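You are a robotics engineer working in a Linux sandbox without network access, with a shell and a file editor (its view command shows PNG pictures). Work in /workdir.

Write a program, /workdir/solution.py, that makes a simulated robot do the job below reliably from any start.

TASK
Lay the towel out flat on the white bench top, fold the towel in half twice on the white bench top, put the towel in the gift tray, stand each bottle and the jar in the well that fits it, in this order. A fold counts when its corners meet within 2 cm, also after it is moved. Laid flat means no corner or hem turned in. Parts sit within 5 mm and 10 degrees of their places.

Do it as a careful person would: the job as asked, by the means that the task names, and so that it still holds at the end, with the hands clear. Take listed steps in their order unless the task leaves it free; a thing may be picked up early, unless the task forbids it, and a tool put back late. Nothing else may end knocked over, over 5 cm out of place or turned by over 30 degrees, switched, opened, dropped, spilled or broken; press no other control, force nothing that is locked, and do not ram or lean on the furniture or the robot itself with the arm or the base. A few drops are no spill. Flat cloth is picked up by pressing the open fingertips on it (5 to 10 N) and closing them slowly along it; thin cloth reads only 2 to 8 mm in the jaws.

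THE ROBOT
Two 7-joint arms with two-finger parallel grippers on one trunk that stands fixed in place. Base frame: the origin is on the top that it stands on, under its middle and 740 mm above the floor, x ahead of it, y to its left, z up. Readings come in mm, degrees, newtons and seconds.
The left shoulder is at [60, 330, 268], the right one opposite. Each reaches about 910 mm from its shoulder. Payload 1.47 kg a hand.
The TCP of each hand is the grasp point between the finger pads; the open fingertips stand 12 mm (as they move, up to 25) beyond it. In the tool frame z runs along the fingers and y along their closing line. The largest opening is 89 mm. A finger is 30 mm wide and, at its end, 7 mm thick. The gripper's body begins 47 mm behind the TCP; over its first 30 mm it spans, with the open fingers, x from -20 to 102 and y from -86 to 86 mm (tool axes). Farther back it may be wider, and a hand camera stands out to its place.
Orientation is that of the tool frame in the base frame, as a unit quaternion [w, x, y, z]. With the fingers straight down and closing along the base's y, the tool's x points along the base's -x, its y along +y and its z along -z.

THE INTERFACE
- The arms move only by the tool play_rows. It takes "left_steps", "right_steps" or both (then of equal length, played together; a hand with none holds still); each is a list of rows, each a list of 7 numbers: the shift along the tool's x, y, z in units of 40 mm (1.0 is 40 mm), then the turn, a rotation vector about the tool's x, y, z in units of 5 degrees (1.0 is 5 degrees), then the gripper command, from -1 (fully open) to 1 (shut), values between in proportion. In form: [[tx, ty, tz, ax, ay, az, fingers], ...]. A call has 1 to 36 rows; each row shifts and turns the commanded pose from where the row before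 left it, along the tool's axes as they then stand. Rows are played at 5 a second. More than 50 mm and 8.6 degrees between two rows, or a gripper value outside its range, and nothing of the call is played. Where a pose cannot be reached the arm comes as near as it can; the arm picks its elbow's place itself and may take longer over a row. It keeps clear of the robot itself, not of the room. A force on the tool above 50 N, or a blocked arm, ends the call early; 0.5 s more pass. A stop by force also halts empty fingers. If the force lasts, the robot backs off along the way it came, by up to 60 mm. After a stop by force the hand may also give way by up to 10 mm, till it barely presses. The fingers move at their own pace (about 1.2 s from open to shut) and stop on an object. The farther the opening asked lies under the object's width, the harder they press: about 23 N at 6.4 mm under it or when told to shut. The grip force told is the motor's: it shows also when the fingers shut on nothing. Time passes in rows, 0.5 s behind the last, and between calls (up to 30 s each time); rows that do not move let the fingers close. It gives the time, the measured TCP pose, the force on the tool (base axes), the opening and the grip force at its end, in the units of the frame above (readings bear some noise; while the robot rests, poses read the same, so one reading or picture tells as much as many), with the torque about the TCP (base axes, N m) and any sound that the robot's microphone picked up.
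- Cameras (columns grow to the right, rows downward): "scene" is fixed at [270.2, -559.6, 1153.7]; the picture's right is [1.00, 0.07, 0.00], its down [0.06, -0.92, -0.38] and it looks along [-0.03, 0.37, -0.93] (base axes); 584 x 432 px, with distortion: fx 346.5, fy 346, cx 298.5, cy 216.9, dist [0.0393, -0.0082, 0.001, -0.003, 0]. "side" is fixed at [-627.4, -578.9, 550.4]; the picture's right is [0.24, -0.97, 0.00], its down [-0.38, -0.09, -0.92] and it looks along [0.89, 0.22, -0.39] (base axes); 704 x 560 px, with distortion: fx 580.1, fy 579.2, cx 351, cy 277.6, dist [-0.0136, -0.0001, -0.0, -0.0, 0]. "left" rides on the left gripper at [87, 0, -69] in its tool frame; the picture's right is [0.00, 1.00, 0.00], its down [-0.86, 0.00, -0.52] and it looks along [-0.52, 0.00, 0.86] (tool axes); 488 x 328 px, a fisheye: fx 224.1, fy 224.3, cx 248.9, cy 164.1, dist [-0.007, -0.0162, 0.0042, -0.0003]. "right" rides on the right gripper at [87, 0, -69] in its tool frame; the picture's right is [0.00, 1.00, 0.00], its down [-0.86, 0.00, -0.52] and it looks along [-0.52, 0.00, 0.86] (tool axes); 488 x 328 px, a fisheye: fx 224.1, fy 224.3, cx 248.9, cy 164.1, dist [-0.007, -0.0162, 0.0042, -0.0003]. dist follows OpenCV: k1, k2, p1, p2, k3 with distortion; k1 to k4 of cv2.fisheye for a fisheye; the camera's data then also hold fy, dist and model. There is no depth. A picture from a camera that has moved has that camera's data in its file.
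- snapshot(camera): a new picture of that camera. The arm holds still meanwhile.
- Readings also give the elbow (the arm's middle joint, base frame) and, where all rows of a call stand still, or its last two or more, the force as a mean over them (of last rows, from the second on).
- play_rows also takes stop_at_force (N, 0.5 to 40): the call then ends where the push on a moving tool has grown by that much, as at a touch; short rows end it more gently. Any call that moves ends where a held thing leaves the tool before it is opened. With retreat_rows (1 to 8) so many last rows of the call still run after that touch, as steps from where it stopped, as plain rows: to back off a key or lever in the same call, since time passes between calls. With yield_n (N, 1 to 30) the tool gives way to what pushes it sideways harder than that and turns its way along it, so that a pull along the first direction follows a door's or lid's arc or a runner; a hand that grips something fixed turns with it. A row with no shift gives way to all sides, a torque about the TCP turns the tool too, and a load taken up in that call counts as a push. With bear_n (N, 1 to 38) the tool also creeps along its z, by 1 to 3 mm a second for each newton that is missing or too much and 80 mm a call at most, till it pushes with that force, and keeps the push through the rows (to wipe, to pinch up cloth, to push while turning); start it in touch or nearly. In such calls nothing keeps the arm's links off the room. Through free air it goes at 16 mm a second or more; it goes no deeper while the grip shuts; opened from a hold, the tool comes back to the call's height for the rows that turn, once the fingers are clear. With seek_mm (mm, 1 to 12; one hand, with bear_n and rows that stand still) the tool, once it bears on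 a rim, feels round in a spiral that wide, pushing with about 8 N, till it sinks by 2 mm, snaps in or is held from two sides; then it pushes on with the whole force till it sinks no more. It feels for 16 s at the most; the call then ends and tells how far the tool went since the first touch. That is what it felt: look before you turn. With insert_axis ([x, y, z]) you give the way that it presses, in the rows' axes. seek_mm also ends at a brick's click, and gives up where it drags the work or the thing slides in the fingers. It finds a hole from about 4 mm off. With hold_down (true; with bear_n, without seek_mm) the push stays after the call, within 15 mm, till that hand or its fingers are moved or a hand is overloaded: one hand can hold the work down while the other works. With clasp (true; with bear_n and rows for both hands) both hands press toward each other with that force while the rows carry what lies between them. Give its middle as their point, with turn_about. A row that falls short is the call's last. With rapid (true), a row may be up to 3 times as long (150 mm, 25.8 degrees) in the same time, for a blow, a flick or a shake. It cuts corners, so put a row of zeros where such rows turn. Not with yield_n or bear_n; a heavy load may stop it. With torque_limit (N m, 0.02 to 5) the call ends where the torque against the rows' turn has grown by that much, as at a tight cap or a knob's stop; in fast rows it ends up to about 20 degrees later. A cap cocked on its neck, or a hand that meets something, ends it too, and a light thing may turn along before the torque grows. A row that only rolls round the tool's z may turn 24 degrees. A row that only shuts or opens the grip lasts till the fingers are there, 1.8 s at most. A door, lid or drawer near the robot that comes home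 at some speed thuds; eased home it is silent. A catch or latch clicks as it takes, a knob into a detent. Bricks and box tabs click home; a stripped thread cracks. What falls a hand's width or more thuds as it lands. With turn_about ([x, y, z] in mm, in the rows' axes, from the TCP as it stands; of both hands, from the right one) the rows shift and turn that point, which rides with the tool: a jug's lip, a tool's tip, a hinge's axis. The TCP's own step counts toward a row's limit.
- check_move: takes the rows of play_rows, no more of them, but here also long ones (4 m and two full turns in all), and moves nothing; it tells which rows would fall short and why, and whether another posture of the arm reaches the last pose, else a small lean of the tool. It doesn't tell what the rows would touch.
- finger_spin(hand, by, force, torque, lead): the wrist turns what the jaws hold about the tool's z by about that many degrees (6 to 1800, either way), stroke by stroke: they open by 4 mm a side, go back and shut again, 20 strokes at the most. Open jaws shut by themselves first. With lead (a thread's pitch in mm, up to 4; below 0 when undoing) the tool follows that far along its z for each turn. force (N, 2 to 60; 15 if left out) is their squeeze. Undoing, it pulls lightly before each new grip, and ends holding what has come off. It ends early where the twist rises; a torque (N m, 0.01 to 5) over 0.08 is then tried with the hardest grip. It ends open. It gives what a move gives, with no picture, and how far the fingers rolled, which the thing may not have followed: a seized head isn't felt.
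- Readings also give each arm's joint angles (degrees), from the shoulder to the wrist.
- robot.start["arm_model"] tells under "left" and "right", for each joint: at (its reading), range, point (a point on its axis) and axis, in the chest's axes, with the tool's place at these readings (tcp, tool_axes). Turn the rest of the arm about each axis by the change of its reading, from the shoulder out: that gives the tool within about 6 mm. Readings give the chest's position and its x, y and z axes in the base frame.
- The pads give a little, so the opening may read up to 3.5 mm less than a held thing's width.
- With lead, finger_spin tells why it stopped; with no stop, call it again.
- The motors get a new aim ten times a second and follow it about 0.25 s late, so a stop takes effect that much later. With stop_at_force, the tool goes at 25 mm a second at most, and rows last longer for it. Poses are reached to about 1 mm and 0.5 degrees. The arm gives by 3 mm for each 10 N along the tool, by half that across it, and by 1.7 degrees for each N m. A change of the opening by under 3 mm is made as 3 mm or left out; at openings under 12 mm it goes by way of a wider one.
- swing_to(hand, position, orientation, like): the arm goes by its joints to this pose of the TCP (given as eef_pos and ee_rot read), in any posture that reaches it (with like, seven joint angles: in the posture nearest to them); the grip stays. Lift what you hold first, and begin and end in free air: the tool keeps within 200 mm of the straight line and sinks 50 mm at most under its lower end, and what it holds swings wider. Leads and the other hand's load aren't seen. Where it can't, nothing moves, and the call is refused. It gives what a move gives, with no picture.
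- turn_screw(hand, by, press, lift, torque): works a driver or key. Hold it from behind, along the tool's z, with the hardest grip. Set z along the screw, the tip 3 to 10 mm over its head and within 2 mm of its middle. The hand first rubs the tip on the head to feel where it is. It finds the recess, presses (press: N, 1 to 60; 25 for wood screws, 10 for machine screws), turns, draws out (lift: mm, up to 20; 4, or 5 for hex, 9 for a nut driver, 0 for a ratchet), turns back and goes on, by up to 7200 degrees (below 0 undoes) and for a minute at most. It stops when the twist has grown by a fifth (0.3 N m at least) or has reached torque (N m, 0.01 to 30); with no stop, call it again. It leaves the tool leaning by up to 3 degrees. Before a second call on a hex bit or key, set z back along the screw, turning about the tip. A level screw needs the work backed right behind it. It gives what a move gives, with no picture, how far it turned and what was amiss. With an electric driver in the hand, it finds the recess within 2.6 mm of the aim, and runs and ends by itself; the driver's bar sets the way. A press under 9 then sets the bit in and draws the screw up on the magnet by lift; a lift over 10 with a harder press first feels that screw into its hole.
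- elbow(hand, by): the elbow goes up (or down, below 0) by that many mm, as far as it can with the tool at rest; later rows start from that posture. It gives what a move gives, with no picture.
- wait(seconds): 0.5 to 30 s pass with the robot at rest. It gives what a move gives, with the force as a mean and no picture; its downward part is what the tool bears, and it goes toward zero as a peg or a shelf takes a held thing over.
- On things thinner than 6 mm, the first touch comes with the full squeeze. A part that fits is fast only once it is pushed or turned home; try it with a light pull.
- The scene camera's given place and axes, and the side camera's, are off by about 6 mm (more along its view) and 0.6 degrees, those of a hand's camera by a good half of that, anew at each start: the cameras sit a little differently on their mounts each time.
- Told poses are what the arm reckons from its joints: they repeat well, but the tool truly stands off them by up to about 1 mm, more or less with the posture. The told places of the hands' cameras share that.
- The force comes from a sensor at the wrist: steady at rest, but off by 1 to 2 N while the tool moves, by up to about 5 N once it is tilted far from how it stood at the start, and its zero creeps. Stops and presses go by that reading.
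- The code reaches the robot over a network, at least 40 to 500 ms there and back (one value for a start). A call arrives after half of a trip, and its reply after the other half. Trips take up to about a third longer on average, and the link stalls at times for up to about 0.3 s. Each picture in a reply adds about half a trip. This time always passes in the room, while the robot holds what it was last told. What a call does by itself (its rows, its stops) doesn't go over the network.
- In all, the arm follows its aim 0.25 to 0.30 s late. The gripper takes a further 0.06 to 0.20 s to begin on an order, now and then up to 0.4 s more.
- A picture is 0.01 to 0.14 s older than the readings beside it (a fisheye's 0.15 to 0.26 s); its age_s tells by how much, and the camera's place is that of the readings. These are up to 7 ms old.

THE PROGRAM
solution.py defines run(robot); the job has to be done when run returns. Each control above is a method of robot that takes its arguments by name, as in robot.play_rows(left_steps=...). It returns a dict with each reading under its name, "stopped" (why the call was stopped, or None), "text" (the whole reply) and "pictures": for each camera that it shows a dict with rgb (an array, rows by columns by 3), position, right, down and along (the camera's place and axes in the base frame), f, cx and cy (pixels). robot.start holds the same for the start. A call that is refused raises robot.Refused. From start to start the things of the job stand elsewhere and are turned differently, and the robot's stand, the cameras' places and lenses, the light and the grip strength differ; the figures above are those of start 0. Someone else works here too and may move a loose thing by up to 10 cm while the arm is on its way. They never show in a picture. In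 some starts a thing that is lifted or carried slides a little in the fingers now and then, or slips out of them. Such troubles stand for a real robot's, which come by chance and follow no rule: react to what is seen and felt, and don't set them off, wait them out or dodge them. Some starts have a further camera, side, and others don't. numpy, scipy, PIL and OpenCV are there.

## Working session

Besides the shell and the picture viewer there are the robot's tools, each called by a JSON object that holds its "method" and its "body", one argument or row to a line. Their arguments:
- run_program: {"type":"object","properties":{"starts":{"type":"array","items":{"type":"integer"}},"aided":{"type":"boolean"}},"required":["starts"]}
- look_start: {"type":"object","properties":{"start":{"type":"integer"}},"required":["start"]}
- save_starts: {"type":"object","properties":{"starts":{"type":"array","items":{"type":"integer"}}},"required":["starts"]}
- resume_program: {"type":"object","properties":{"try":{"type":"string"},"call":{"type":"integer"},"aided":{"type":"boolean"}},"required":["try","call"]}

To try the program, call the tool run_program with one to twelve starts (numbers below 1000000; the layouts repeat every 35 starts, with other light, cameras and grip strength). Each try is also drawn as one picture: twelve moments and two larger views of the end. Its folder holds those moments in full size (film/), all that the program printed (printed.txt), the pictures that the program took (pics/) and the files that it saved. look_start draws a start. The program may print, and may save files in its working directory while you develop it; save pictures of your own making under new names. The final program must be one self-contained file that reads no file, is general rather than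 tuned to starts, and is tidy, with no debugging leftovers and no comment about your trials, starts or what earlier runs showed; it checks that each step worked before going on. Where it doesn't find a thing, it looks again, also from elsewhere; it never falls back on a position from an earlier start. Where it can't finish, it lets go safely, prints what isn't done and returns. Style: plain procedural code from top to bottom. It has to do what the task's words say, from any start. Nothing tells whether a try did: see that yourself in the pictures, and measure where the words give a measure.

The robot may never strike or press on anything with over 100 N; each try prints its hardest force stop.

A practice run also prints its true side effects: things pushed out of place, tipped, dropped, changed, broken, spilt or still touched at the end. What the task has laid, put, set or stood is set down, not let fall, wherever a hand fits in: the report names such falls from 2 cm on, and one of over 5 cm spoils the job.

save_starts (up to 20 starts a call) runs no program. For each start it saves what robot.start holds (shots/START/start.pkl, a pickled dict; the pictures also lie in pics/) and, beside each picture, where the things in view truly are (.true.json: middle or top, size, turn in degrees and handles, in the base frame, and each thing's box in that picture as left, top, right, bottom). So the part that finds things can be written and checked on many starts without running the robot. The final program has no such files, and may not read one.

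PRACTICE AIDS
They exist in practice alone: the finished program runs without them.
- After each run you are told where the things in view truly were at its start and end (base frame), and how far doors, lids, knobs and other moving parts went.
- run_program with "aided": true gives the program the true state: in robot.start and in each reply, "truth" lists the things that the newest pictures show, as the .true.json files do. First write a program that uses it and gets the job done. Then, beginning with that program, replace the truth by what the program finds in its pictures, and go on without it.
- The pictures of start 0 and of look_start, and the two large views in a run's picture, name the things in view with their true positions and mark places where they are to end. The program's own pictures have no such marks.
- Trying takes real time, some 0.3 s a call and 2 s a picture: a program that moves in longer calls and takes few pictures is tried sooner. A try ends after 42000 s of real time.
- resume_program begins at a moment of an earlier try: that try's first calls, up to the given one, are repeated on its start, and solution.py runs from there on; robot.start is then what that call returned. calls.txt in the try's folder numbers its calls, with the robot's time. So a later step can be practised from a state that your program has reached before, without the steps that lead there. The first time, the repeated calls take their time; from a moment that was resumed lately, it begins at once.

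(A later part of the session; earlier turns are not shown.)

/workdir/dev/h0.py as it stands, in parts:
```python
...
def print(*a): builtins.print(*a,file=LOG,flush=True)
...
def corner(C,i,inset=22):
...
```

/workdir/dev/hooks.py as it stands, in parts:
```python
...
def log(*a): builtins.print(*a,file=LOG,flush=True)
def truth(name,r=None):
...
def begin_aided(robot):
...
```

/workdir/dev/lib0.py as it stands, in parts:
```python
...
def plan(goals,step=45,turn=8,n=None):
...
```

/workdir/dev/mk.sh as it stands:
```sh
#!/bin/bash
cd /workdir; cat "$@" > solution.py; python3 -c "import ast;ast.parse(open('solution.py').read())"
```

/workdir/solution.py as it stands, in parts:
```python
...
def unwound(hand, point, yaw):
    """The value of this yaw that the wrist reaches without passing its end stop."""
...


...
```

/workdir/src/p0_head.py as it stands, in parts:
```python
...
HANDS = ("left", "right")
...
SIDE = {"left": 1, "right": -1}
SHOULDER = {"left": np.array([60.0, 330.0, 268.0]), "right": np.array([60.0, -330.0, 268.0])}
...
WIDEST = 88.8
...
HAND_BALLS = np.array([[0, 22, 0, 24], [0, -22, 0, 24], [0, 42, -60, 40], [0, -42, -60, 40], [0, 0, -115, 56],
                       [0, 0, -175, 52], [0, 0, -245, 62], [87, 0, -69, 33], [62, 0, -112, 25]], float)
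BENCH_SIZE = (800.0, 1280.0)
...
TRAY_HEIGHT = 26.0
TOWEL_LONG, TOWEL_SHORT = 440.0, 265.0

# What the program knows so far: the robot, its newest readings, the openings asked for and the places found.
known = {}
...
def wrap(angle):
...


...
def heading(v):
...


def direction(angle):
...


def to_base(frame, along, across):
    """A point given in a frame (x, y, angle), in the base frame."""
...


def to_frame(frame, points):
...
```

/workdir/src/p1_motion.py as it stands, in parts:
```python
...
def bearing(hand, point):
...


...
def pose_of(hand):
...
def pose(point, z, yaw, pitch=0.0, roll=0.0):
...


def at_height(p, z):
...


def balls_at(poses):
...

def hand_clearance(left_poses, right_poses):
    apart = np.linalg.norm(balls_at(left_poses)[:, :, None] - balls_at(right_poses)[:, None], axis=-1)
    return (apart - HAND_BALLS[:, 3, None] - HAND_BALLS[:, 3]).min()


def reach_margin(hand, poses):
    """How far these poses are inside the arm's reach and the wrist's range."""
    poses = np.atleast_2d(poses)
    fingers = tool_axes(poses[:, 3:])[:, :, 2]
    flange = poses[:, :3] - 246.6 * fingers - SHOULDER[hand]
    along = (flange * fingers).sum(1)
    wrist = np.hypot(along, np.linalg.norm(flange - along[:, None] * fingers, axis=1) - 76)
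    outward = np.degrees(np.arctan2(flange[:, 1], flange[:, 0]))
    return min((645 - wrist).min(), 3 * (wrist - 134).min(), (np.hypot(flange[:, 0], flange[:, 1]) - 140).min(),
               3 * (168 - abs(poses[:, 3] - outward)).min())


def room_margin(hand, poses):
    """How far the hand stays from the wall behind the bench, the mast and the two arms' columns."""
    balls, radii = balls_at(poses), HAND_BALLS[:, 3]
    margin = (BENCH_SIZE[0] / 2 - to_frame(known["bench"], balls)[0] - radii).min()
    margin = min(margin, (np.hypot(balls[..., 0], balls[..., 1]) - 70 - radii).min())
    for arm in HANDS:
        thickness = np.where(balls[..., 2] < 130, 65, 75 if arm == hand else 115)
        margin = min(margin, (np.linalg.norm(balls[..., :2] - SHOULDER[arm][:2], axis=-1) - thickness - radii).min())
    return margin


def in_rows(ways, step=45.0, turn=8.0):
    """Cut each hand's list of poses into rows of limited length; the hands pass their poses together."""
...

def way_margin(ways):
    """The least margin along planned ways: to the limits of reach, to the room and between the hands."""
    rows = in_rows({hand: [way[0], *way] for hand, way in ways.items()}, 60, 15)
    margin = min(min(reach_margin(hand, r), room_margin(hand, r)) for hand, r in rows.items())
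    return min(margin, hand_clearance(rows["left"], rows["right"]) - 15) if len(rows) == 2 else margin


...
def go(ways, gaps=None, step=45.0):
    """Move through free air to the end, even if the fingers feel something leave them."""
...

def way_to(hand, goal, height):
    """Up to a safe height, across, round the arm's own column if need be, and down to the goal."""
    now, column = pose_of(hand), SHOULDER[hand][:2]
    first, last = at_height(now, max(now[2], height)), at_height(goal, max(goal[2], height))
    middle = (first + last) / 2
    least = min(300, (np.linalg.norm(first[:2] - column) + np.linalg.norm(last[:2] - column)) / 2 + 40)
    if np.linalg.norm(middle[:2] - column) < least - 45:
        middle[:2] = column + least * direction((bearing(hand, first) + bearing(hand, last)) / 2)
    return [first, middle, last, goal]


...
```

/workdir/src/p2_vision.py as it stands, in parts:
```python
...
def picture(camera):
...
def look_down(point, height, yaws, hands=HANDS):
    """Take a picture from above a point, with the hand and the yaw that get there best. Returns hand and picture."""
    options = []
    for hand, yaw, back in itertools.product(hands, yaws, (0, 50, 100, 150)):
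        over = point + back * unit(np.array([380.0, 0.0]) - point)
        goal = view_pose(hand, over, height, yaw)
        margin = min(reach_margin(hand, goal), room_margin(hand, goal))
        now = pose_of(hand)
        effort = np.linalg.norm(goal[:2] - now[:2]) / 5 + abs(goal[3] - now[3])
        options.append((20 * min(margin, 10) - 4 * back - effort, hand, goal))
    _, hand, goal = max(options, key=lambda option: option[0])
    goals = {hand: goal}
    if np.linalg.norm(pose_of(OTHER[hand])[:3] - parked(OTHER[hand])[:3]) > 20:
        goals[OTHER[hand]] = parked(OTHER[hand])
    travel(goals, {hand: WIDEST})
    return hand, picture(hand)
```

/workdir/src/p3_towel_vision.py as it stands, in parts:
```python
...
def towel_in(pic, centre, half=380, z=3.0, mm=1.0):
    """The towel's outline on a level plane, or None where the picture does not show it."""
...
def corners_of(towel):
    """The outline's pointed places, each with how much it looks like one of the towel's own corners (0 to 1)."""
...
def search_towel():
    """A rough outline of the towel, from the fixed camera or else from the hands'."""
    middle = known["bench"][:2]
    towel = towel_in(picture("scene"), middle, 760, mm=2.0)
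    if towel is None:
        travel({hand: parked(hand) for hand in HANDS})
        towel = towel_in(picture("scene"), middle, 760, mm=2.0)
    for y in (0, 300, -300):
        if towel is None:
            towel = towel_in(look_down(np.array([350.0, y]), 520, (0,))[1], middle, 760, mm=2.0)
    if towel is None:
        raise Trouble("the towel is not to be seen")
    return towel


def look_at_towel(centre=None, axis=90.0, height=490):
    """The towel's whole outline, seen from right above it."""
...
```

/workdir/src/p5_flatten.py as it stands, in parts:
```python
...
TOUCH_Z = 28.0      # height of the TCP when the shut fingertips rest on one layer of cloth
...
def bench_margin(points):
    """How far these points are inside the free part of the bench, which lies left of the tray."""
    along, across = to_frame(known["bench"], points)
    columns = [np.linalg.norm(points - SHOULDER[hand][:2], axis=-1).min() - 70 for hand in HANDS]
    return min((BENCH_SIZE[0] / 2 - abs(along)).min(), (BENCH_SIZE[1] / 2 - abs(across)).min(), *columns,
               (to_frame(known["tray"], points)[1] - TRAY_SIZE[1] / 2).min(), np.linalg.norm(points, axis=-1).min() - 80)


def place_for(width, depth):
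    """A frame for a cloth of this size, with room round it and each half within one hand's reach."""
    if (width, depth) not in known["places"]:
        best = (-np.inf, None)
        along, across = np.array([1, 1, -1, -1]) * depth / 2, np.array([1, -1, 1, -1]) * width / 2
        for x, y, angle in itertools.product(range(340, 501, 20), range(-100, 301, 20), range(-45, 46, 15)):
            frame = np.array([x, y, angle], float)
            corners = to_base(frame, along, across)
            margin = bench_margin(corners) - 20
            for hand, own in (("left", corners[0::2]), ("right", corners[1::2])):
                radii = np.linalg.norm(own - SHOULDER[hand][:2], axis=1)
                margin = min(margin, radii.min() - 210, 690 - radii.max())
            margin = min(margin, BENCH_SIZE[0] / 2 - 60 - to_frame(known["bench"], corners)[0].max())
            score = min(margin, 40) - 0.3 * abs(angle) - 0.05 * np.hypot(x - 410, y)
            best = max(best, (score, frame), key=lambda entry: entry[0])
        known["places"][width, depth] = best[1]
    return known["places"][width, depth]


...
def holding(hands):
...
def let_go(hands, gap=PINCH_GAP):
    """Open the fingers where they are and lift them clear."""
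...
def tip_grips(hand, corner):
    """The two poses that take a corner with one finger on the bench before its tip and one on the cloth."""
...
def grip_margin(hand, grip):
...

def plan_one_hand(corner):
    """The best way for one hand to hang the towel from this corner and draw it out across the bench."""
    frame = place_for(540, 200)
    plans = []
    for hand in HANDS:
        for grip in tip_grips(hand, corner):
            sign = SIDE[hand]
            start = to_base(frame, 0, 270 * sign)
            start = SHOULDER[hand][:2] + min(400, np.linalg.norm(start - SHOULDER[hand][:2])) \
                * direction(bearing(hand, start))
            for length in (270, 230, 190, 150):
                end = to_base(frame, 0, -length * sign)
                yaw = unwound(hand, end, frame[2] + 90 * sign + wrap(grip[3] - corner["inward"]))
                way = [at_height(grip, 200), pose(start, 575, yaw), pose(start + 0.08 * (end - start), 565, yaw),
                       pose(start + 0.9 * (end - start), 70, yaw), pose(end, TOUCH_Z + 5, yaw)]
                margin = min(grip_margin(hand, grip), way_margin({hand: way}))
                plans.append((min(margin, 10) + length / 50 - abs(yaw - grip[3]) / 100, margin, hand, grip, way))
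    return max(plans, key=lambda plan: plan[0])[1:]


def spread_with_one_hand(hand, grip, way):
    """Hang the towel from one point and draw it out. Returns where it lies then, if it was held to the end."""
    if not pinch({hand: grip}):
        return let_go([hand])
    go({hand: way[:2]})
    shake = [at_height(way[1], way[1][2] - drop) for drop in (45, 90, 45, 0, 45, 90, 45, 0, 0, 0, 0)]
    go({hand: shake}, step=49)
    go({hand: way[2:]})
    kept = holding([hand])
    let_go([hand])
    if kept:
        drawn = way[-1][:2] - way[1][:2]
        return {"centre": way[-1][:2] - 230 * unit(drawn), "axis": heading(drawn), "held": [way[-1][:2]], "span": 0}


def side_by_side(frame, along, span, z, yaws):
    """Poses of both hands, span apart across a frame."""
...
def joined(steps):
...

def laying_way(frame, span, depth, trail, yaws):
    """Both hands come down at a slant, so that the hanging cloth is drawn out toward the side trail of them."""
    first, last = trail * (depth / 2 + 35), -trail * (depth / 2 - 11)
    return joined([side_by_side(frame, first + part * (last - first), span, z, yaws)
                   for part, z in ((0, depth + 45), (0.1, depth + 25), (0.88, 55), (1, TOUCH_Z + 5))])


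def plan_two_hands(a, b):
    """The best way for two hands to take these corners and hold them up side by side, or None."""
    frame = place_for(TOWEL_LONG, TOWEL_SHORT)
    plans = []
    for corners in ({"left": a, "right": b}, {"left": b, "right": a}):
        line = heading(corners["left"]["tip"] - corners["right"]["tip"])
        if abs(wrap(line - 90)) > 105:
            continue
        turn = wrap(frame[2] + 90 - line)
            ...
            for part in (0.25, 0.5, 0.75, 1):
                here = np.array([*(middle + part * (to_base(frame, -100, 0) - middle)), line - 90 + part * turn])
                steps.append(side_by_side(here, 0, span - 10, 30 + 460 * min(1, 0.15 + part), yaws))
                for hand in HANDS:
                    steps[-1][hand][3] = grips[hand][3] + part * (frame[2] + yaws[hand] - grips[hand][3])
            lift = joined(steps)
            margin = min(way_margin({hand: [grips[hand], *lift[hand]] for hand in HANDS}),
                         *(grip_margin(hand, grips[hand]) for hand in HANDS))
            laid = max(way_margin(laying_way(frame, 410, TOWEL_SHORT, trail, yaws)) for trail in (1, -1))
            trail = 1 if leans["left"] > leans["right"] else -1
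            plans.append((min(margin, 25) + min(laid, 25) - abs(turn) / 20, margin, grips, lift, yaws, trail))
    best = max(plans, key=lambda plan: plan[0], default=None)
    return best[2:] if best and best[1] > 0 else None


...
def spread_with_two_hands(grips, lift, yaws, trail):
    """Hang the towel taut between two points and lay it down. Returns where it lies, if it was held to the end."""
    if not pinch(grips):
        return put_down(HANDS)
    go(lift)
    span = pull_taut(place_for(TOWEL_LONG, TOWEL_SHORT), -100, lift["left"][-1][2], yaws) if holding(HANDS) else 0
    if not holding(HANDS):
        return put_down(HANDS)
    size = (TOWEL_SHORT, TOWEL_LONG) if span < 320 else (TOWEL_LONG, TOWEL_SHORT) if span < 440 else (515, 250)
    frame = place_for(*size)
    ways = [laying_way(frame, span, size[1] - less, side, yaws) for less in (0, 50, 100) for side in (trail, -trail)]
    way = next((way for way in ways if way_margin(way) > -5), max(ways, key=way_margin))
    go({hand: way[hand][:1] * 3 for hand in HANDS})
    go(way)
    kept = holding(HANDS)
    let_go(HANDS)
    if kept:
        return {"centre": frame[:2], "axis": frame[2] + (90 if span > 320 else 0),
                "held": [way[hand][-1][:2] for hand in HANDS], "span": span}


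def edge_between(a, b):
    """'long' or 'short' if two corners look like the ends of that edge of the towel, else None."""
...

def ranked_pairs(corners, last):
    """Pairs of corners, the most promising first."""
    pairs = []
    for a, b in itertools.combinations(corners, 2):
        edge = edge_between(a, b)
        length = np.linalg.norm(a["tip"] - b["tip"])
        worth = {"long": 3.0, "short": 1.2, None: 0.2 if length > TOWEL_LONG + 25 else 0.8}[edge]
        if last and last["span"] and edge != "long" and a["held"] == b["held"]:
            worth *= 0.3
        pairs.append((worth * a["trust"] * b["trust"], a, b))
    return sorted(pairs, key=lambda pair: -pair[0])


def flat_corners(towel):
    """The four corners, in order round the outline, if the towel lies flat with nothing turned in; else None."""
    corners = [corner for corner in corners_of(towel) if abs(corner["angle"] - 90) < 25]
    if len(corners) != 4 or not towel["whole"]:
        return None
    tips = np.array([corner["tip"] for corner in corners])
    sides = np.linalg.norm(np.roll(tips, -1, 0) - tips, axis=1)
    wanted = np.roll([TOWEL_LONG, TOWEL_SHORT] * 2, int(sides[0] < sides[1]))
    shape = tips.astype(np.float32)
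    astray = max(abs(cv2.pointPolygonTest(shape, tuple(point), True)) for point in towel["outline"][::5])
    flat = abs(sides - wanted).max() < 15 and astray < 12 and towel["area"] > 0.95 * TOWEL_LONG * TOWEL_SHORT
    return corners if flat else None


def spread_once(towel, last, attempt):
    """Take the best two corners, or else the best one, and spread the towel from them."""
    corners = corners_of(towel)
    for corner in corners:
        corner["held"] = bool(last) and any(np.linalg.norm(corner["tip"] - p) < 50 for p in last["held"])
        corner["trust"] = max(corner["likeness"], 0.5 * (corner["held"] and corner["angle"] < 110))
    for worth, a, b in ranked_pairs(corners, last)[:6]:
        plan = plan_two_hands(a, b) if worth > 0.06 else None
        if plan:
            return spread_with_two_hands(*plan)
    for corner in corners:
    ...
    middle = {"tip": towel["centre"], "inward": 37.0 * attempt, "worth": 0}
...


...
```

```bash
cd /workdir && cat runs/010_start16/log.txt && python3 tools/obsview.py view/a.png 5 300 all runs/010_start16
```

```text
[c1 77s] #0 s ([[316, -88, 291], [324, -239, 465], [353, 110, 273], [321, 235, 441]], 0.31, 475.0)
[c3 82s] #1 s ([[559, -93, 92], [582, -233, 277], [606, 114, 77], [581, 229, 252]], 0.31, 287.0)
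[c5 83s] #2 s ([[559, -92, 52], [573, -232, 238], [614, 116, 37], [572, 228, 215]], 0.33, 249.0)
[c7 84s] #3 s ([[518, -93, 33], [533, -232, 220], [545, 115, 22], [531, 227, 197]], 0.31, 230.0)
[c9 86s] #4 s ([[459, -94, 11], [493, -231, 200], [540, 116, 3], [491, 228, 176]], 0.32, 211.0)
[c11 87s] #5 s ([[458, -96, 9], [443, -233, 155], [536, 118, 9], [441, 228, 131]], 0.35, 165.0)
[c13 88s] #6 s ([[456, -94, 13], [383, -232, 94], [537, 117, 8], [381, 228, 71]], 0.44, 105.0)
[c15 90s] #7 s ([[453, -92, 12], [312, -233, 24], [531, 114, 8], [311, 225, 3]], 0.59, 35.0)
[c17 92s] #8 s ([[392, -95, 12], [242, -232, 9], [465, 113, 8], [253, 216, 3]], 0.58, 25.0)
[c17 92s]  let_go l [241, 231, 36, 29, 0, 0] gap 4.8/28N r [240, -231, 35, 3, 0, 0] gap 6.0/4N
[c21 98s] #9 look area 0.63 True ([[391, -94, 12], [239, -234, 3], [465, 114, 8], [261, 205, 7]], 0.61, 23.0)
```

View /workdir/view/a.png

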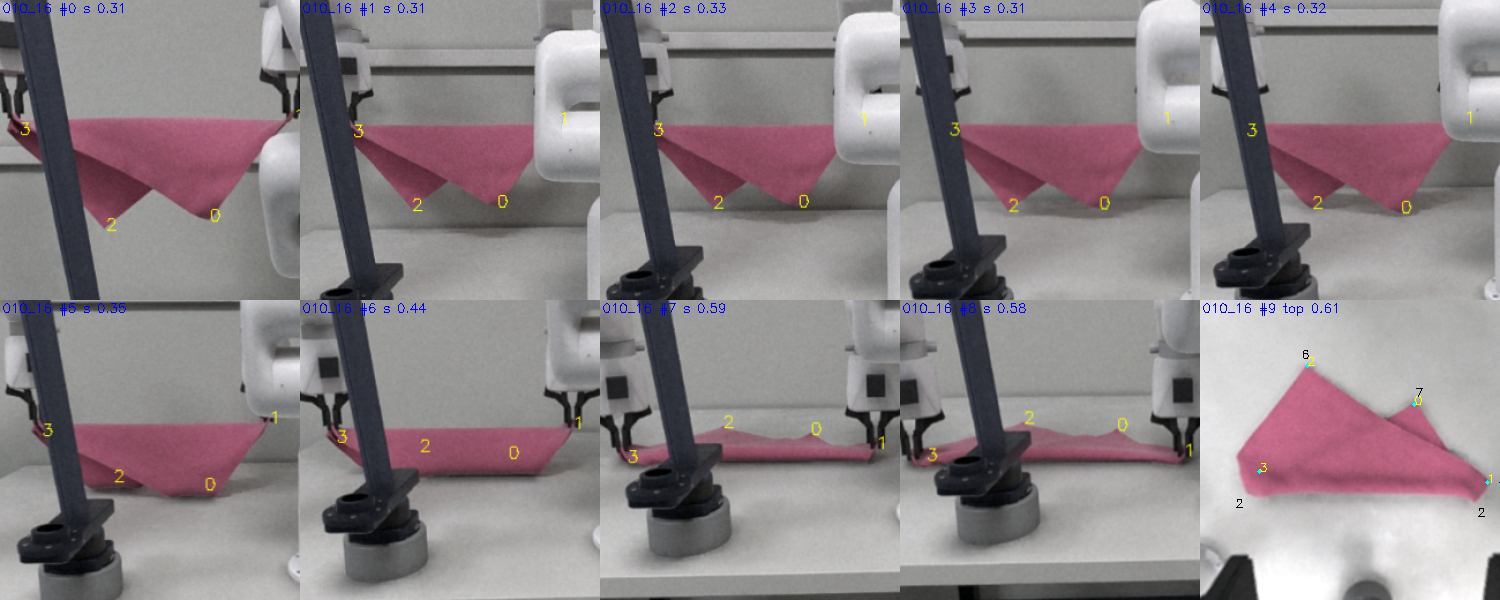

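```bash
cd /workdir
python3 - <<'E'
s=open('src/p5_flatten.py').read()
a=s.index('def laying_way'); b=s.index('def plan_two_hands')
s=s[:a]+'''def laying_way(frame, span, depth, trail, yaws, lead):
    """Both hands come down at a slant, so that the hanging cloth is drawn out toward the side trail of them.

    The slant is flatter by lead where the lower hem touches down, which keeps that hem from turning under.
    """
    last, low = -trail * (depth / 2 - 11), TOUCH_Z + 5
    return joined([side_by_side(frame, last + trail * back, span, z, yaws) for back, z in
                   ((depth + 10 + lead, depth + 40), (0.65 * depth, low + 0.62 * depth), (25, low + 12), (0, low))])


def plan_laying(span, size, trail, yaws):
    """The frame and the way that lay a hanging cloth of this size (width, depth) with the longest lead."""
    plans = []
    for side, lead, shift in itertools.product((trail, -trail), range(90, -150, -30), range(-60, 81, 20)):
        frame = place_for(*size).copy()
        frame[:2] = to_base(frame, shift, 0)
        way = laying_way(frame, span, size[1], side, yaws, lead)
        margin = min(way_margin(way), bench_margin(outline_of(frame, *size)) - 10)
        plans.append((10 * min(margin, 0) + lead - abs(shift) / 4 + 100 * (side == trail), frame, way))
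    return max(plans, key=lambda plan: plan[0])[1:]


'''+s[b:]
s=s.replace('''def place_for(width, depth):''','''def outline_of(frame, width, depth):
    """The corners of a cloth in a frame: far left, far right, near left, near right."""
    return to_base(frame, np.array([1, 1, -1, -1]) * depth / 2, np.array([1, -1, 1, -1]) * width / 2)


def place_for(width, depth):''')
s=s.replace('''        along, across = np.array([1, 1, -1, -1]) * depth / 2, np.array([1, -1, 1, -1]) * width / 2
''','')
s=s.replace("corners = to_base(frame, along, across)","corners = outline_of(frame, width, depth)")
s=s.replace("laying_way(frame, 410, TOWEL_SHORT, trail, yaws)) for trail","laying_way(frame, 410, TOWEL_SHORT, trail, yaws, 0)) for trail")
a=s.index("    frame = place_for(*size)\n    ways"); b=s.index("    kept = holding(HANDS)\n    let_go(HANDS)")
s=s[:a]+'''    frame, way = plan_laying(span, size, trail, yaws)
    go({hand: way[hand][:1] * 6 for hand in HANDS}, step=30)
    go(way, step=30)
'''+s[b:]
s=s.replace("else (515, 250)","else (515, 225)")
a=s.index("def ranked_pairs"); b=s.index("def flat_corners")
s=s[:a]+'''def ranked_pairs(corners, last):
    """Pairs of corners, the most promising first."""
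    pairs = []
    for a, b in itertools.combinations(corners, 2):
        edge = edge_between(a, b)
        length = np.linalg.norm(a["tip"] - b["tip"])
        worth = {"long": 3.0, "short": 1.2, None: 0.2 if length > TOWEL_LONG + 25 else 0.5 + length / 600}[edge]
        if last and last["span"] and a["held"] and b["held"]:
            worth *= 0.05
        elif last and last["span"] > TOWEL_LONG and not a["held"] and not b["held"]:
            worth *= 0.2
        pairs.append((worth * a["trust"] * b["trust"], a, b))
    return sorted(pairs, key=lambda pair: -pair[0])


'''+s[b:]
s=s.replace('''max(corner["likeness"], 0.5 * (corner["held"] and corner["angle"] < 110))''','''max(corner["likeness"], 0.3 * (corner["held"] and corner["angle"] < 110))''')
open('src/p5_flatten.py','w').write(s)
E
cat > dev/e7.py <<'E'
def run(robot):
    begin_aided(robot)
    known['gap']={h:WIDEST for h in HANDS}
    last={'centre':np.array([330.,0]),'axis':90,'span':462,'held':[np.array([241.,231]),np.array([240.,-231])]}
    for attempt in range(3):
        towel = look_at_towel(last["centre"], last["axis"]) if last else look_at_towel()
        if flat_corners(towel) or truth('towel')['lies_open']>0.97: log('FLAT',bool(flat_corners(towel))); break
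        if attempt==2: break
        last = spread_once(towel, last, attempt)
E
dev/mk.sh src/p*.py dev/hooks.py dev/e7.py; tail -3 runs/010_start16/calls.txt
```

```text
45 95.5 s play_rows
46 98.1 s play_rows
47 98.2 s snapshot
```

{"method": "resume_program", "body": {
  "try": "010_start16",
  "call": 47,
  "aided": true
}}

```text
start 16: the program crashed; ended at 133 s after 12 calls; force stops 0; side effects: none; picture: runs/011_start16/film.png
truly, at the start (base frame, mm): towel middle [377.0, -36.0, 20.0], its own corners [[394.0, -100.0, 3.0], [470.0, -2.0, 3.0], [277.0, 62.0, 3.0], [370.0, -157.0, 21.0]], 33% lying open; white bench top top [320.0, -250.0, 0.0], turned -90.0 degrees; tray top [328.0, -600.0, 5.0], turned -90.0 degrees; round conditioner bottle middle [473.0, -796.0, 44.0], turned 88.0 degrees; small shampoo bottle middle [266.0, -814.0, 51.0], turned 71.0 degrees; small mask jar middle [90.0, -712.0, 23.0], turned -76.0 degrees; gift tray middle [360.0, -600.0, 13.0], turned -90.0 degrees
truly, at the end (base frame, mm): towel middle [425.0, 24.0, 9.0], its own corners [[414.0, -229.0, 3.0], [442.0, 21.0, 4.0], [422.0, 279.0, 7.0], [335.0, 55.0, 3.0]], 55% lying open; white bench top top [320.0, -250.0, 0.0], turned -90.0 degrees; tray top [328.0, -600.0, 5.0], turned -90.0 degrees; round conditioner bottle middle [473.0, -796.0, 44.0], turned 88.0 degrees; small shampoo bottle middle [266.0, -814.0, 51.0], turned 71.0 degrees; small mask jar middle [90.0, -712.0, 23.0], turned -76.0 degrees
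Traceback (most recent call last):
  File "solution.py", line 811, in run
    towel = look_at_towel(last["centre"], last["axis"]) if last else look_at_towel()
            ~~~~~~~~~~~~~^^^^^^^^^^^^^^^^^^^^^^^^^^^^^^
  File "solution.py", line 784, in g
    out=f(*a,**k); after(out,*a,**k); return out
  File "solution.py", line 453, in look_at_towel
    towel = towel_in(look_down(centre, height, (axis + 90, axis - 90))[1], centre)
                     ~~~~~~~~~^^^^^^^^^^^^^^^^^^^^^^^^^^^^^^^^^^^^^^^^
  File "solution.py", line 328, in look_down
    travel(goals, {hand: WIDEST})
    ~~~~~~^^^^^^^^^^^^^^^^^^^^^^^
  File "solution.py", line 250, in travel
    go(ways_to(goals), gaps)
    ~~^^^^^^^^^^^^^^^^^^^^^^
  File "solution.py", line 198, in go
    stopped = move(ways, gaps, step)
  File "solution.py", line 189, in move
    stopped = play({hand: r[:36] for hand, r in rows.items()}, gaps, **options)
  File "solution.py", line 173, in play
    raise Trouble("the hands would meet")
<run_path>.Trouble: the hands would meet
```

```bash
cd /workdir && cat runs/011_start16/log.txt && python3 tools/obsview.py view/a.png 3 420 all runs/011_start16
```

```text
[c2 100s] #0 look area 0.62 True ([[391, -94, 12], [239, -234, 3], [465, 114, 8], [261, 205, 7]], 0.61, 23.0)
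[c7 118s]  pinch True r [449, 112, 48, -81, 0, 0] gap 2.3/28N
[c10 129s]  let_go r [420, 271, 34, 0, 0, 0] gap 2.3/28N
```

View /workdir/view/a.png

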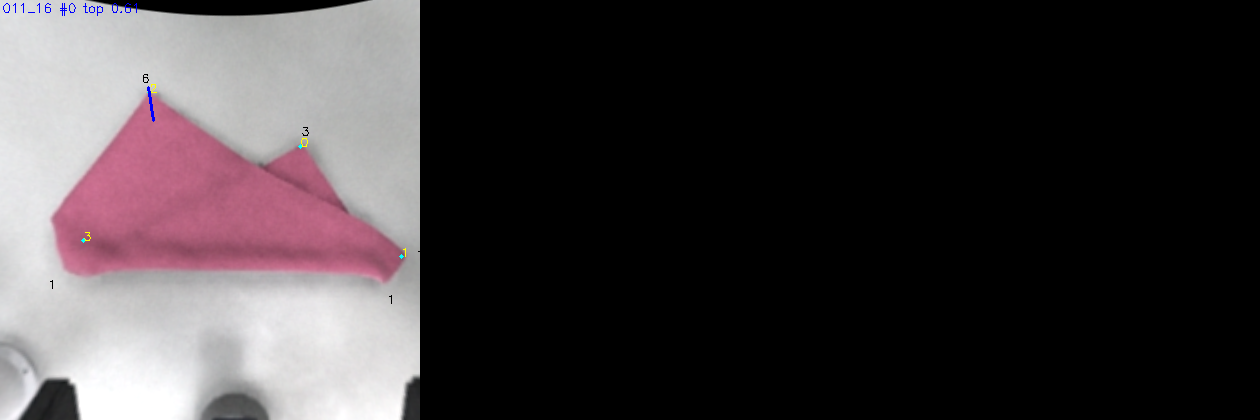

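```bash
cd /workdir && python3 - <<'E'
s=open('src/p1_motion.py').read()
a=s.index('def hand_clearance'); b=s.index('def reach_margin')
s=s[:a]+'''def arm_balls(hand, poses):
    """The centres of the hand's balls, followed by four along the forearm with the elbow up."""
    balls = balls_at(poses)
    wrist = balls[:, 6] - SHOULDER[hand]
    outward = wrist * [1, 1, 0] / np.linalg.norm(wrist[:, :2], axis=1, keepdims=True)
    wrist = wrist - 76 * outward
    length = np.linalg.norm(wrist, axis=1, keepdims=True)
    rise = np.arcsin(wrist[:, 2:] / length) + np.arccos(np.clip((length - 34670 / length) / 595, -1, 1))
    elbow = 298 * (np.cos(rise) * outward + np.sin(rise) * [0, 0, 1])
    forearm = SHOULDER[hand] + elbow[:, None] + np.linspace(0, 1, 4)[:, None] * (wrist - elbow)[:, None]
    return np.concatenate([balls, forearm], axis=1)


def hand_clearance(left_poses, right_poses):
    radii = np.concatenate([HAND_BALLS[:, 3], np.full(4, 62.0)])
    apart = np.linalg.norm(arm_balls("left", left_poses)[:, :, None] - arm_balls("right", right_poses)[:, None], axis=-1)
    return (apart - radii[:, None] - radii).min()


'''+s[b:]
s=s.replace('''    """How far the hand stays from the wall behind the bench, the mast and the two arms' columns."""
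    balls, radii = balls_at(poses), HAND_BALLS[:, 3]
    margin = (BENCH_SIZE[0] / 2 - to_frame(known["bench"], balls)[0] - radii).min()
''','''    """How far the hand stays from the walls round the bench, the mast and the two arms' columns."""
    balls, radii = balls_at(poses), HAND_BALLS[:, 3]
    along, across = to_frame(known["bench"], balls)
    margin = (np.minimum(BENCH_SIZE[0] / 2 - along, BENCH_SIZE[1] / 2 + 150 - abs(across)) - radii).min()
''')
a=s.index('def way_to')
s=s[:a]+'''def way_between(hand, start, goal, height):
    """Up to a safe height, across, round the arm's own column if need be, and down to the goal."""
    if np.allclose(start, goal, atol=3):
        return [goal]
    column = SHOULDER[hand][:2]
    first, last = at_height(start, max(start[2], height)), at_height(goal, max(goal[2], height))
    middle = (first + last) / 2
    least = min(300, (np.linalg.norm(first[:2] - column) + np.linalg.norm(last[:2] - column)) / 2 + 40)
    if np.linalg.norm(middle[:2] - column) < least - 45:
        middle[:2] = column + least * direction((bearing(hand, first) + bearing(hand, last)) / 2)
    return [first, middle, last, goal]


def parked(hand):
    """A pose as far out to the hand's own side as the walls allow."""
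    poses = [pose(SHOULDER[hand][:2] + 290 * direction(a * SIDE[hand]), 380, 0) for a in (45, 30, 15, 0)]
    return next((p for p in poses if room_margin(hand, p) > 20), poses[-1])


def travel(goals, gaps=None, height=170.0):
    """Bring the hands to their goals, or else aside, over everything on the bench and clear of each other."""
    start = {hand: pose_of(hand) for hand in HANDS}
    end = {hand: goals.get(hand, parked(hand)) for hand in HANDS}
    stops = [dict(zip(HANDS, pair)) for pair in itertools.product(*((end[h], parked(h), start[h]) for h in HANDS))]
    needed = min(15, *(hand_clearance(stop["left"], stop["right"]) - 1 for stop in (start, end)))
    best = (-np.inf, None)
    for between in itertools.chain(*(itertools.permutations(stops[1:-1], n) for n in range(3))):
        route = [start, *between, end]
        legs = [{hand: way_between(hand, a[hand], b[hand], height) for hand in HANDS} for a, b in zip(route, route[1:])]
        best = max(best, (min(hand_clearance(*in_rows(with_start(a, leg)).values()) for a, leg in zip(route, legs)), legs),
                   key=lambda entry: entry[0])
        if best[0] >= needed:
            break
    for leg in best[1]:
        go(leg, gaps)
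'''
s=s.replace('''def way_margin(ways):''','''def with_start(start, ways):
    return {hand: [start[hand], *way] for hand, way in ways.items()}


def way_margin(ways):''')
open('src/p1_motion.py','w').write(s)
s=open('src/p2_vision.py').read()
a=s.index('    goals = {hand: goal}\n')
s=s[:a]+'''    travel({hand: goal}, {hand: WIDEST})
    return hand, picture(hand)


'''
open('src/p2_vision.py','w').write(s)
s=open('src/p3_towel_vision.py').read()
s=s.replace("travel({hand: parked(hand) for hand in HANDS})","travel({})")
open('src/p3_towel_vision.py','w').write(s)
E
tail -c 200 src/p1_motion.py | od -c | tail -3; head -c 100 src/p2_vision.py | od -c | head -2
cat > tools/off.py <<'E'
# offline helper: exec(open('/workdir/tools/off.py').read()); loads the program and sets bench/tray
import sys,pickle,glob,os,json,time
exec('\n'.join(open(f).read() for f in sorted(glob.glob('/workdir/src/p*.py'))))
np.set_printoptions(suppress=True,linewidth=200,precision=1)
def load(f):
    out=[]
    if not os.path.exists(f): return out
    with open(f,'rb') as h:
        while True:
            try: out.append(pickle.load(h))
            except EOFError: return out
def true_things(n):
    d={}
    for f in sorted(glob.glob('/workdir/shots/%d/pics/*.true.json'%(n%35))):
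        j=json.load(open(f))
        for t in (j if isinstance(j,list) else j.get('things',j.get('truth'))): d[t['name']]=t
    return d
def setup(n):
    T=true_things(n); b=T['white bench top']
    known.update(places={},bench=np.array([*b['top'][:2],b['yaw']+90]),gap={h:WIDEST for h in HANDS})
    known['tray']=np.array([*to_base(known['bench'],40,-350),b['yaw']+90])
    known['reading']=pickle.load(open('/workdir/shots/%d/start.pkl'%(n%35),'rb'))
    return T
E
python3 - <<'E'
exec(open('/workdir/tools/off.py').read())
T=setup(16); print(T.keys())
for h in HANDS: print(arm_balls(h,pose_of(h))[0,-4], known['reading'][h+'_elbow'])
o=load('runs/011_start16/obs.pkl')[0]
tw=towel_in(o['cam'],o['centre']); C=corners_of(tw)
for c in C: print(c['tip'],round(c['inward']),round(c['angle']),round(c['likeness'],2))
for c in C: c['trust']=c['likeness']; c['held']=False
for w,a,b in ranked_pairs(C,None)[:4]:
    t=time.time(); p=plan_two_hands(a,b); print(round(w,2),a['tip'],b['tip'],edge_between(a,b),bool(p),time.time()-t)
    for h in HANDS:
        for c in (a,b):
            print('   ',h,c['tip'],[(round(reach_margin(h,g)),round(room_margin(h,g))) for g in tip_grips(h,c)])
    break
t=time.time(); print(plan_laying(415,(440,265),1,{'left':45,'right':-45}),time.time()-t)
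E
```

```text
0000260   :  \n                                   g   o   (   l   e   g
0000300   ,       g   a   p   s   )  \n
0000310
0000000   #       -   -   -   -   -   -   -   -   -   -   -   -   -   -
0000020   -   -   -   -   -   -   -   -   -   -   -   -   -   -   -   -
dict_keys(['towel', 'white bench top', 'tray', 'round conditioner bottle', 'small shampoo bottle', 'small mask jar', 'gift tray'])
[136.1 266.5 549. ] [139.9, 272.1, 549.0]
[  59.5 -306.9  565.1] [57.2, -307.0, 565.0]
[ 239.8 -242.2] 97 95 0.73
[392.1 -97.8] 166 96 0.34
[464.8 114.2] -171 90 0.68
[292.  248.3] -103 134 0.02
[217.7 231.1] -43 120 0.14
[ 201.8 -215.2] 19 111 0.13
1.47 [ 239.8 -242.2] [464.8 114.2] long False 0.11521053314208984
    left [ 239.8 -242.2] [(137, 11), (137, 29)]
    left [464.8 114.2] [(275, 189), (120, 189)]
    right [ 239.8 -242.2] [(-11, 32), (-11, 69)]
    right [464.8 114.2] [(114, 189), (132, 189)]
(array([380.,   0.,   0.]), {'left': [array([623.5, 207.5, 305. ,  45. ,   0. ,   0. ]), array([430.8, 207.5, 197.3,  45. ,   0. ,   0. ]), array([283.5, 207.5,  45. ,  45. ,   0. ,   0. ]), array([258.5, 207.5,  33. ,  45. ,   0. ,   0. ])], 'right': [array([ 623.5, -207.5,  305. ,  -45. ,    0. ,    0. ]), array([ 430.8, -207.5,  197.3,  -45. ,    0. ,    0. ]), array([ 283.5, -207.5,   45. ,  -45. ,    0. ,    0. ]), array([ 258.5, -207.5,   33. ,  -45. ,    0. ,    0. ])]}) 0.10946893692016602
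```

```bash
cd /workdir && python3 - <<'E'
s=open('src/p5_flatten.py').read()
s=s.replace('''    """How far these points are inside the free part of the bench, which lies left of the tray."""
    along, across = to_frame(known["bench"], points)
    columns = [np.linalg.norm(points - SHOULDER[hand][:2], axis=-1).min() - 70 for hand in HANDS]
''','''    """How far these points are inside the free part of the bench: left of the tray and not too near to be grasped."""
    along, across = to_frame(known["bench"], points)
    columns = [np.linalg.norm(points - SHOULDER[hand][:2], axis=-1).min() - 200 for hand in HANDS]
''')
s=s.replace("np.linalg.norm(points, axis=-1).min() - 80)","np.linalg.norm(points, axis=-1).min() - 150)")
s=s.replace("margin = min(margin, radii.min() - 210, 690 - radii.max())","margin = min(margin, 690 - radii.max())")
a=s.index('def plan_one_hand'); b=s.index('def spread_with_one_hand')
s=s[:a]+'''def slant(depth, lead):
    """(distance left to go, height) along the way down that draws a hanging cloth of this depth out on the bench.

    The slant is flatter by lead where the cloth first touches down, which keeps its lower end from turning under.
    """
    low = TOUCH_Z + 5
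    return [(depth + 10 + lead, depth + 40), (0.65 * depth, low + 0.62 * depth), (25, low + 12), (0, low)]


def plan_one_hand(corner):
    """The best way for one hand to hang the towel from this corner and draw it out across the bench."""
    frame = place_for(540, 200)
    plans = []
    for hand, lead, end, shift in itertools.product(HANDS, (110, 55, 0, -60), (270, 230, 190), (0, -40)):
        line = [(to_base(frame, shift, SIDE[hand] * (back - end)), z) for back, z in slant(TOWEL_DIAGONAL + 10, lead)]
        for grip in tip_grips(hand, corner):
            yaw = unwound(hand, line[-1][0], frame[2] + 90 * SIDE[hand] + wrap(grip[3] - corner["inward"]))
            way = [at_height(grip, 200)] + [pose(point, z, yaw) for point, z in line]
            margin = min(grip_margin(hand, grip), way_margin({hand: way}), bench_margin(line[0][0]) - 30)
            score = 10 * min(margin, 5) + lead / 2 + end / 2 + shift / 4 - abs(yaw - grip[3]) / 10
            plans.append((score, margin, hand, grip, way))
    return max(plans, key=lambda plan: plan[0])[1:]


'''+s[b:]
a=s.index('def laying_way'); b=s.index('def plan_laying')
s=s[:a]+'''def laying_way(frame, span, depth, trail, yaws, lead):
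    """Both hands come down at a slant, so that the hanging cloth is drawn out toward the side trail of them."""
    return joined([side_by_side(frame, trail * (back + 11 - depth / 2), span, z, yaws) for back, z in slant(depth, lead)])


'''+s[b:]
s=s.replace("bench_margin(outline_of(frame, *size)) - 10)","bench_margin(outline_of(frame, *size)) - 25)")
s=s.replace("else (515, 225)","else (TOWEL_DIAGONAL, 225)")
s=s.replace("    go({hand: way[2:]})\n","    go({hand: way[2:]}, step=35)\n")
open('src/p5_flatten.py','w').write(s)
s=open('src/p0_head.py').read()
s=s.replace("TOWEL_LONG, TOWEL_SHORT = 440.0, 265.0","TOWEL_LONG, TOWEL_SHORT = 440.0, 265.0\nTOWEL_DIAGONAL = float(np.hypot(TOWEL_LONG, TOWEL_SHORT))")
open('src/p0_head.py','w').write(s)
E
cat > dev/mk.sh <<'E'
#!/bin/bash
cd /workdir; python3 - "$@" <<'P'
import sys,ast
s='\n\n\n'.join(open(f).read().strip('\n') for f in sys.argv[1:])+'\n'
ast.parse(s); open('solution.py','w').write(s)
P
E
python3 - <<'E'
exec(open('/workdir/tools/off.py').read())
for n in (0,4,7,9,13,16,21,34):
    T=setup(n); t=T['towel']; c=np.array(t['own_corners'][2][:2]); t0=time.time()
    m,h,g,w=plan_one_hand({'tip':c,'inward':heading(np.array(t['centre'][:2])-c)})
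    print(n,known['bench'],c,round(m),h,g[:4],w[1][:4],w[-1][:4],round(time.time()-t0,1))
    for size,span in (((440,265),415),((265,440),240),((TOWEL_DIAGONAL,225),475)):
        f,w=plan_laying(span,size,1,{'left':45,'right':-45}); print('     ',size[1],f,w['left'][0][:3],w['left'][-1][:3],round(way_margin(w)))
E
```

```text
0 [320. -50.   0.] [168. 341.] -66 right [181.1 331.8  33.   55. ] [ 420.  -333.6  563.6    0. ] [420. 310.  33.   0.] 0.3
      265 [400.   0.   0.] [613.5 207.5 305. ] [278.5 207.5  33. ] 12
      440 [400.   0.   0.] [ 69. 120. 480.] [609. 120.  33.] 6
      225 [400.  20.   0.] [623.5 257.5 265. ] [298.5 257.5  33. ] 2
4 [320. 150.   0.] [225. 452.] 7 left [ 238.8  443.9   33.  -120.4] [360.  613.6 563.6   0. ] [360. -30.  33.   0.] 0.3
      265 [400. 200.   0.] [613.5 407.5 305. ] [278.5 407.5  33. ] 12
      440 [440.  60.   0.] [109. 180. 480.] [649. 180.  33.] -24
      225 [400. 220.   0.] [623.5 457.5 265. ] [298.5 457.5  33. ] 2
7 [320.  50.   0.] [243. 426.] 5 left [ 253.7  414.1   33.  -138.1] [420.  513.6 563.6  -0. ] [ 420. -130.   33.   -0.] 0.2
      265 [440. 100.   0.] [623.5 307.5 305. ] [318.5 307.5  33. ] 2
      440 [400.   0.   0.] [ 69. 120. 480.] [609. 120.  33.] 6
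      225 [400. 120.   0.] [623.5 357.5 265. ] [298.5 357.5  33. ] 2
9 [ 332. -163.   45.] [53. 80.] -31 left [68.1 74.8 33.  71.1] [ 247.7  172.3  563.6 -135. ] [ 582.6 -162.6   33.  -135. ] 0.3
      265 [382.7 -50.   30. ] [385.9 191.5 305. ] [173.7  69.   33. ] 3
      440 [428.3  11.7 -45. ] [321.5 288.2 480. ] [660.9 -51.2  33. ] -6
      225 [420.   0.  45.] [325.2 241.1 265. ] [180.3  96.2  33. ] 24
13 [320. 200.   0.] [220. 607.] 5 left [230.8 595.2  33.  222.4] [360.  618.6 563.6   0. ] [360.  30.  33.   0.] 0.2
      265 [380. 240.   0.] [593.5 447.5 305. ] [258.5 447.5  33. ] 9
      440 [440. 100.   0.] [109. 220. 480.] [649. 220.  33.] -32
      225 [380. 280.   0.] [603.5 517.5 265. ] [278.5 517.5  33. ] 13
16 [ 320. -250.    0.] [277.  62.] 21 right [288.4  50.8  33.   45.6] [ 420.  -373.6  563.6    0. ] [420. 270.  33.   0.] 0.2
      265 [400.   0.   0.] [613.5 207.5 305. ] [278.5 207.5  33. ] 12
      440 [400.   0.   0.] [ 69. 120. 480.] [609. 120.  33.] 6
      225 [400.   0.   0.] [623.5 237.5 265. ] [298.5 237.5  33. ] 2
21 [ 220. -150.    0.] [ 72. 144.] 5 right [ 84.2 133.7  33.   49.9] [ 420.  -318.6  563.6    0. ] [420. 270.  33.   0.] 0.3
      265 [400.   0.   0.] [156.5 207.5 305. ] [521.5 207.5  33. ] -1
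      440 [380.   0.   0.] [531. 120. 480.] [171. 120.  33.] -6
      225 [420.   0.   0.] [196.5 237.5 265. ] [521.5 237.5  33. ] 4
34 [262. -92.  45.] [-9. 67.] -60 left [   6.2   71.9   33.  -252.2] [ 340.   353.6  563.6 -180. ] [ 340. -290.   33. -180.] 0.2
      265 [400.  40.  45.] [319.4 252.8 305. ] [167.4 100.8  33. ] 21
      440 [400.  40. -45.] [314.4 295.3 480. ] [632.6 -22.9  33. ] -5
      225 [360.  20.  45.] [307.7 303.5 265. ] [120.3 116.2  33. ] -7
```

```bash
cd /workdir && cat > dev/e6.py <<'E'
def run(robot):
    begin_aided(robot)
    last=None
    try:
      for attempt in range(6):
        towel = look_at_towel(last["centre"], last["axis"]) if last else look_at_towel()
        if flat_corners(towel) or truth('towel')['lies_open']>0.97: log('FLAT',bool(flat_corners(towel))); break
        if attempt==5: break
        last = spread_once(towel, last, attempt)
    except Exception:
        import traceback; log(traceback.format_exc())
E
dev/mk.sh src/p*.py dev/hooks.py dev/e6.py
```

```text
(no output)
```

{"method": "run_program", "body": {
  "starts": [18,27,13],
  "aided": true
}}

```text
start 18: the program ran to its end; ended at 222 s after 81 calls; force stops 0; side effects: none; picture: runs/012_start18/film.png
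truly, at the start (base frame, mm): towel middle [321.0, -37.0, 22.0], its own corners [[316.0, -106.0, 3.0], [412.0, -27.0, 4.0], [231.0, 84.0, 3.0], [283.0, -158.0, 18.0]], 30% lying open; white bench top top [320.0, -250.0, 0.0], turned -90.0 degrees; tray top [328.0, -600.0, 5.0], turned -90.0 degrees; round conditioner bottle middle [378.0, -819.0, 44.0], turned -2.0 degrees; small shampoo bottle middle [271.0, -837.0, 51.0], turned -91.0 degrees; small mask jar middle [181.0, -782.0, 23.0], turned 159.0 degrees
truly, at the end (base frame, mm): towel middle [422.0, -25.0, 3.0], its own corners [[628.0, 118.0, 11.0], [637.0, -142.0, 11.0], [213.0, -169.0, 8.0], [203.0, 106.0, 3.0]], 99% lying open; white bench top top [320.0, -250.0, 0.0], turned -90.0 degrees; tray top [328.0, -600.0, 5.0], turned -90.0 degrees; round conditioner bottle middle [378.0, -819.0, 44.0], turned -2.0 degrees; small shampoo bottle middle [271.0, -837.0, 51.0], turned -91.0 degrees; small mask jar middle [181.0, -782.0, 23.0], turned 159.0 degrees; gift tray middle [360.0, -600.0, 13.0], turned -90.0 degrees

start 27: the program ran to its end; ended at 133 s after 45 calls; force stops 0; side effects: none; picture: runs/012_start27/film.png
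truly, at the start (base frame, mm): towel middle [295.0, -22.0, 19.0], its own corners [[291.0, -91.0, 3.0], [386.0, -9.0, 3.0], [184.0, 122.0, 3.0], [232.0, -136.0, 14.0]], 36% lying open; white bench top top [320.0, -250.0, 0.0], turned -90.0 degrees; tray top [328.0, -600.0, 5.0], turned -90.0 degrees; round conditioner bottle middle [305.0, -801.0, 44.0], turned -13.0 degrees; small shampoo bottle middle [417.0, -817.0, 51.0], turned -90.0 degrees; small mask jar middle [84.0, -781.0, 23.0], turned -1.0 degrees
truly, at the end (base frame, mm): towel middle [446.0, -2.0, 3.0], its own corners [[587.0, 209.0, 3.0], [318.0, 218.0, 3.0], [314.0, -219.0, 3.0], [585.0, -214.0, 8.0]], 98% lying open; white bench top top [320.0, -250.0, 0.0], turned -90.0 degrees; tray top [328.0, -600.0, 5.0], turned -90.0 degrees; round conditioner bottle middle [305.0, -801.0, 44.0], turned -13.0 degrees; small shampoo bottle middle [417.0, -817.0, 51.0], turned -90.0 degrees; small mask jar middle [84.0, -781.0, 23.0], turned -1.0 degrees

start 13: the program ran to its end; ended at 144 s after 45 calls; force stops 0; side effects: none; picture: runs/012_start13/film.png
truly, at the start (base frame, mm): towel middle [316.0, 502.0, 22.0], its own corners [[312.0, 445.0, 3.0], [397.0, 529.0, 3.0], [220.0, 607.0, 3.0], [284.0, 377.0, 14.0]], 30% lying open; white bench top top [320.0, 200.0, 0.0], turned -90.0 degrees; tray top [328.0, -150.0, 5.0], turned -90.0 degrees; round conditioner bottle middle [383.0, -334.0, 44.0], turned 79.0 degrees; small shampoo bottle middle [461.0, -300.0, 51.0], turned -140.0 degrees; small mask jar middle [310.0, -337.0, 23.0], turned 162.0 degrees; gift tray middle [360.0, -150.0, 13.0], turned -90.0 degrees
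truly, at the end (base frame, mm): towel middle [417.0, 226.0, 3.0], its own corners [[550.0, 443.0, 14.0], [282.0, 441.0, 3.0], [285.0, 4.0, 3.0], [558.0, 17.0, 3.0]], 100% lying open; white bench top top [320.0, 200.0, 0.0], turned -90.0 degrees; tray top [328.0, -150.0, 5.0], turned -90.0 degrees; round conditioner bottle middle [383.0, -334.0, 44.0], turned 79.0 degrees; small shampoo bottle middle [461.0, -300.0, 51.0], turned -140.0 degrees; small mask jar middle [310.0, -337.0, 23.0], turned 162.0 degrees
```

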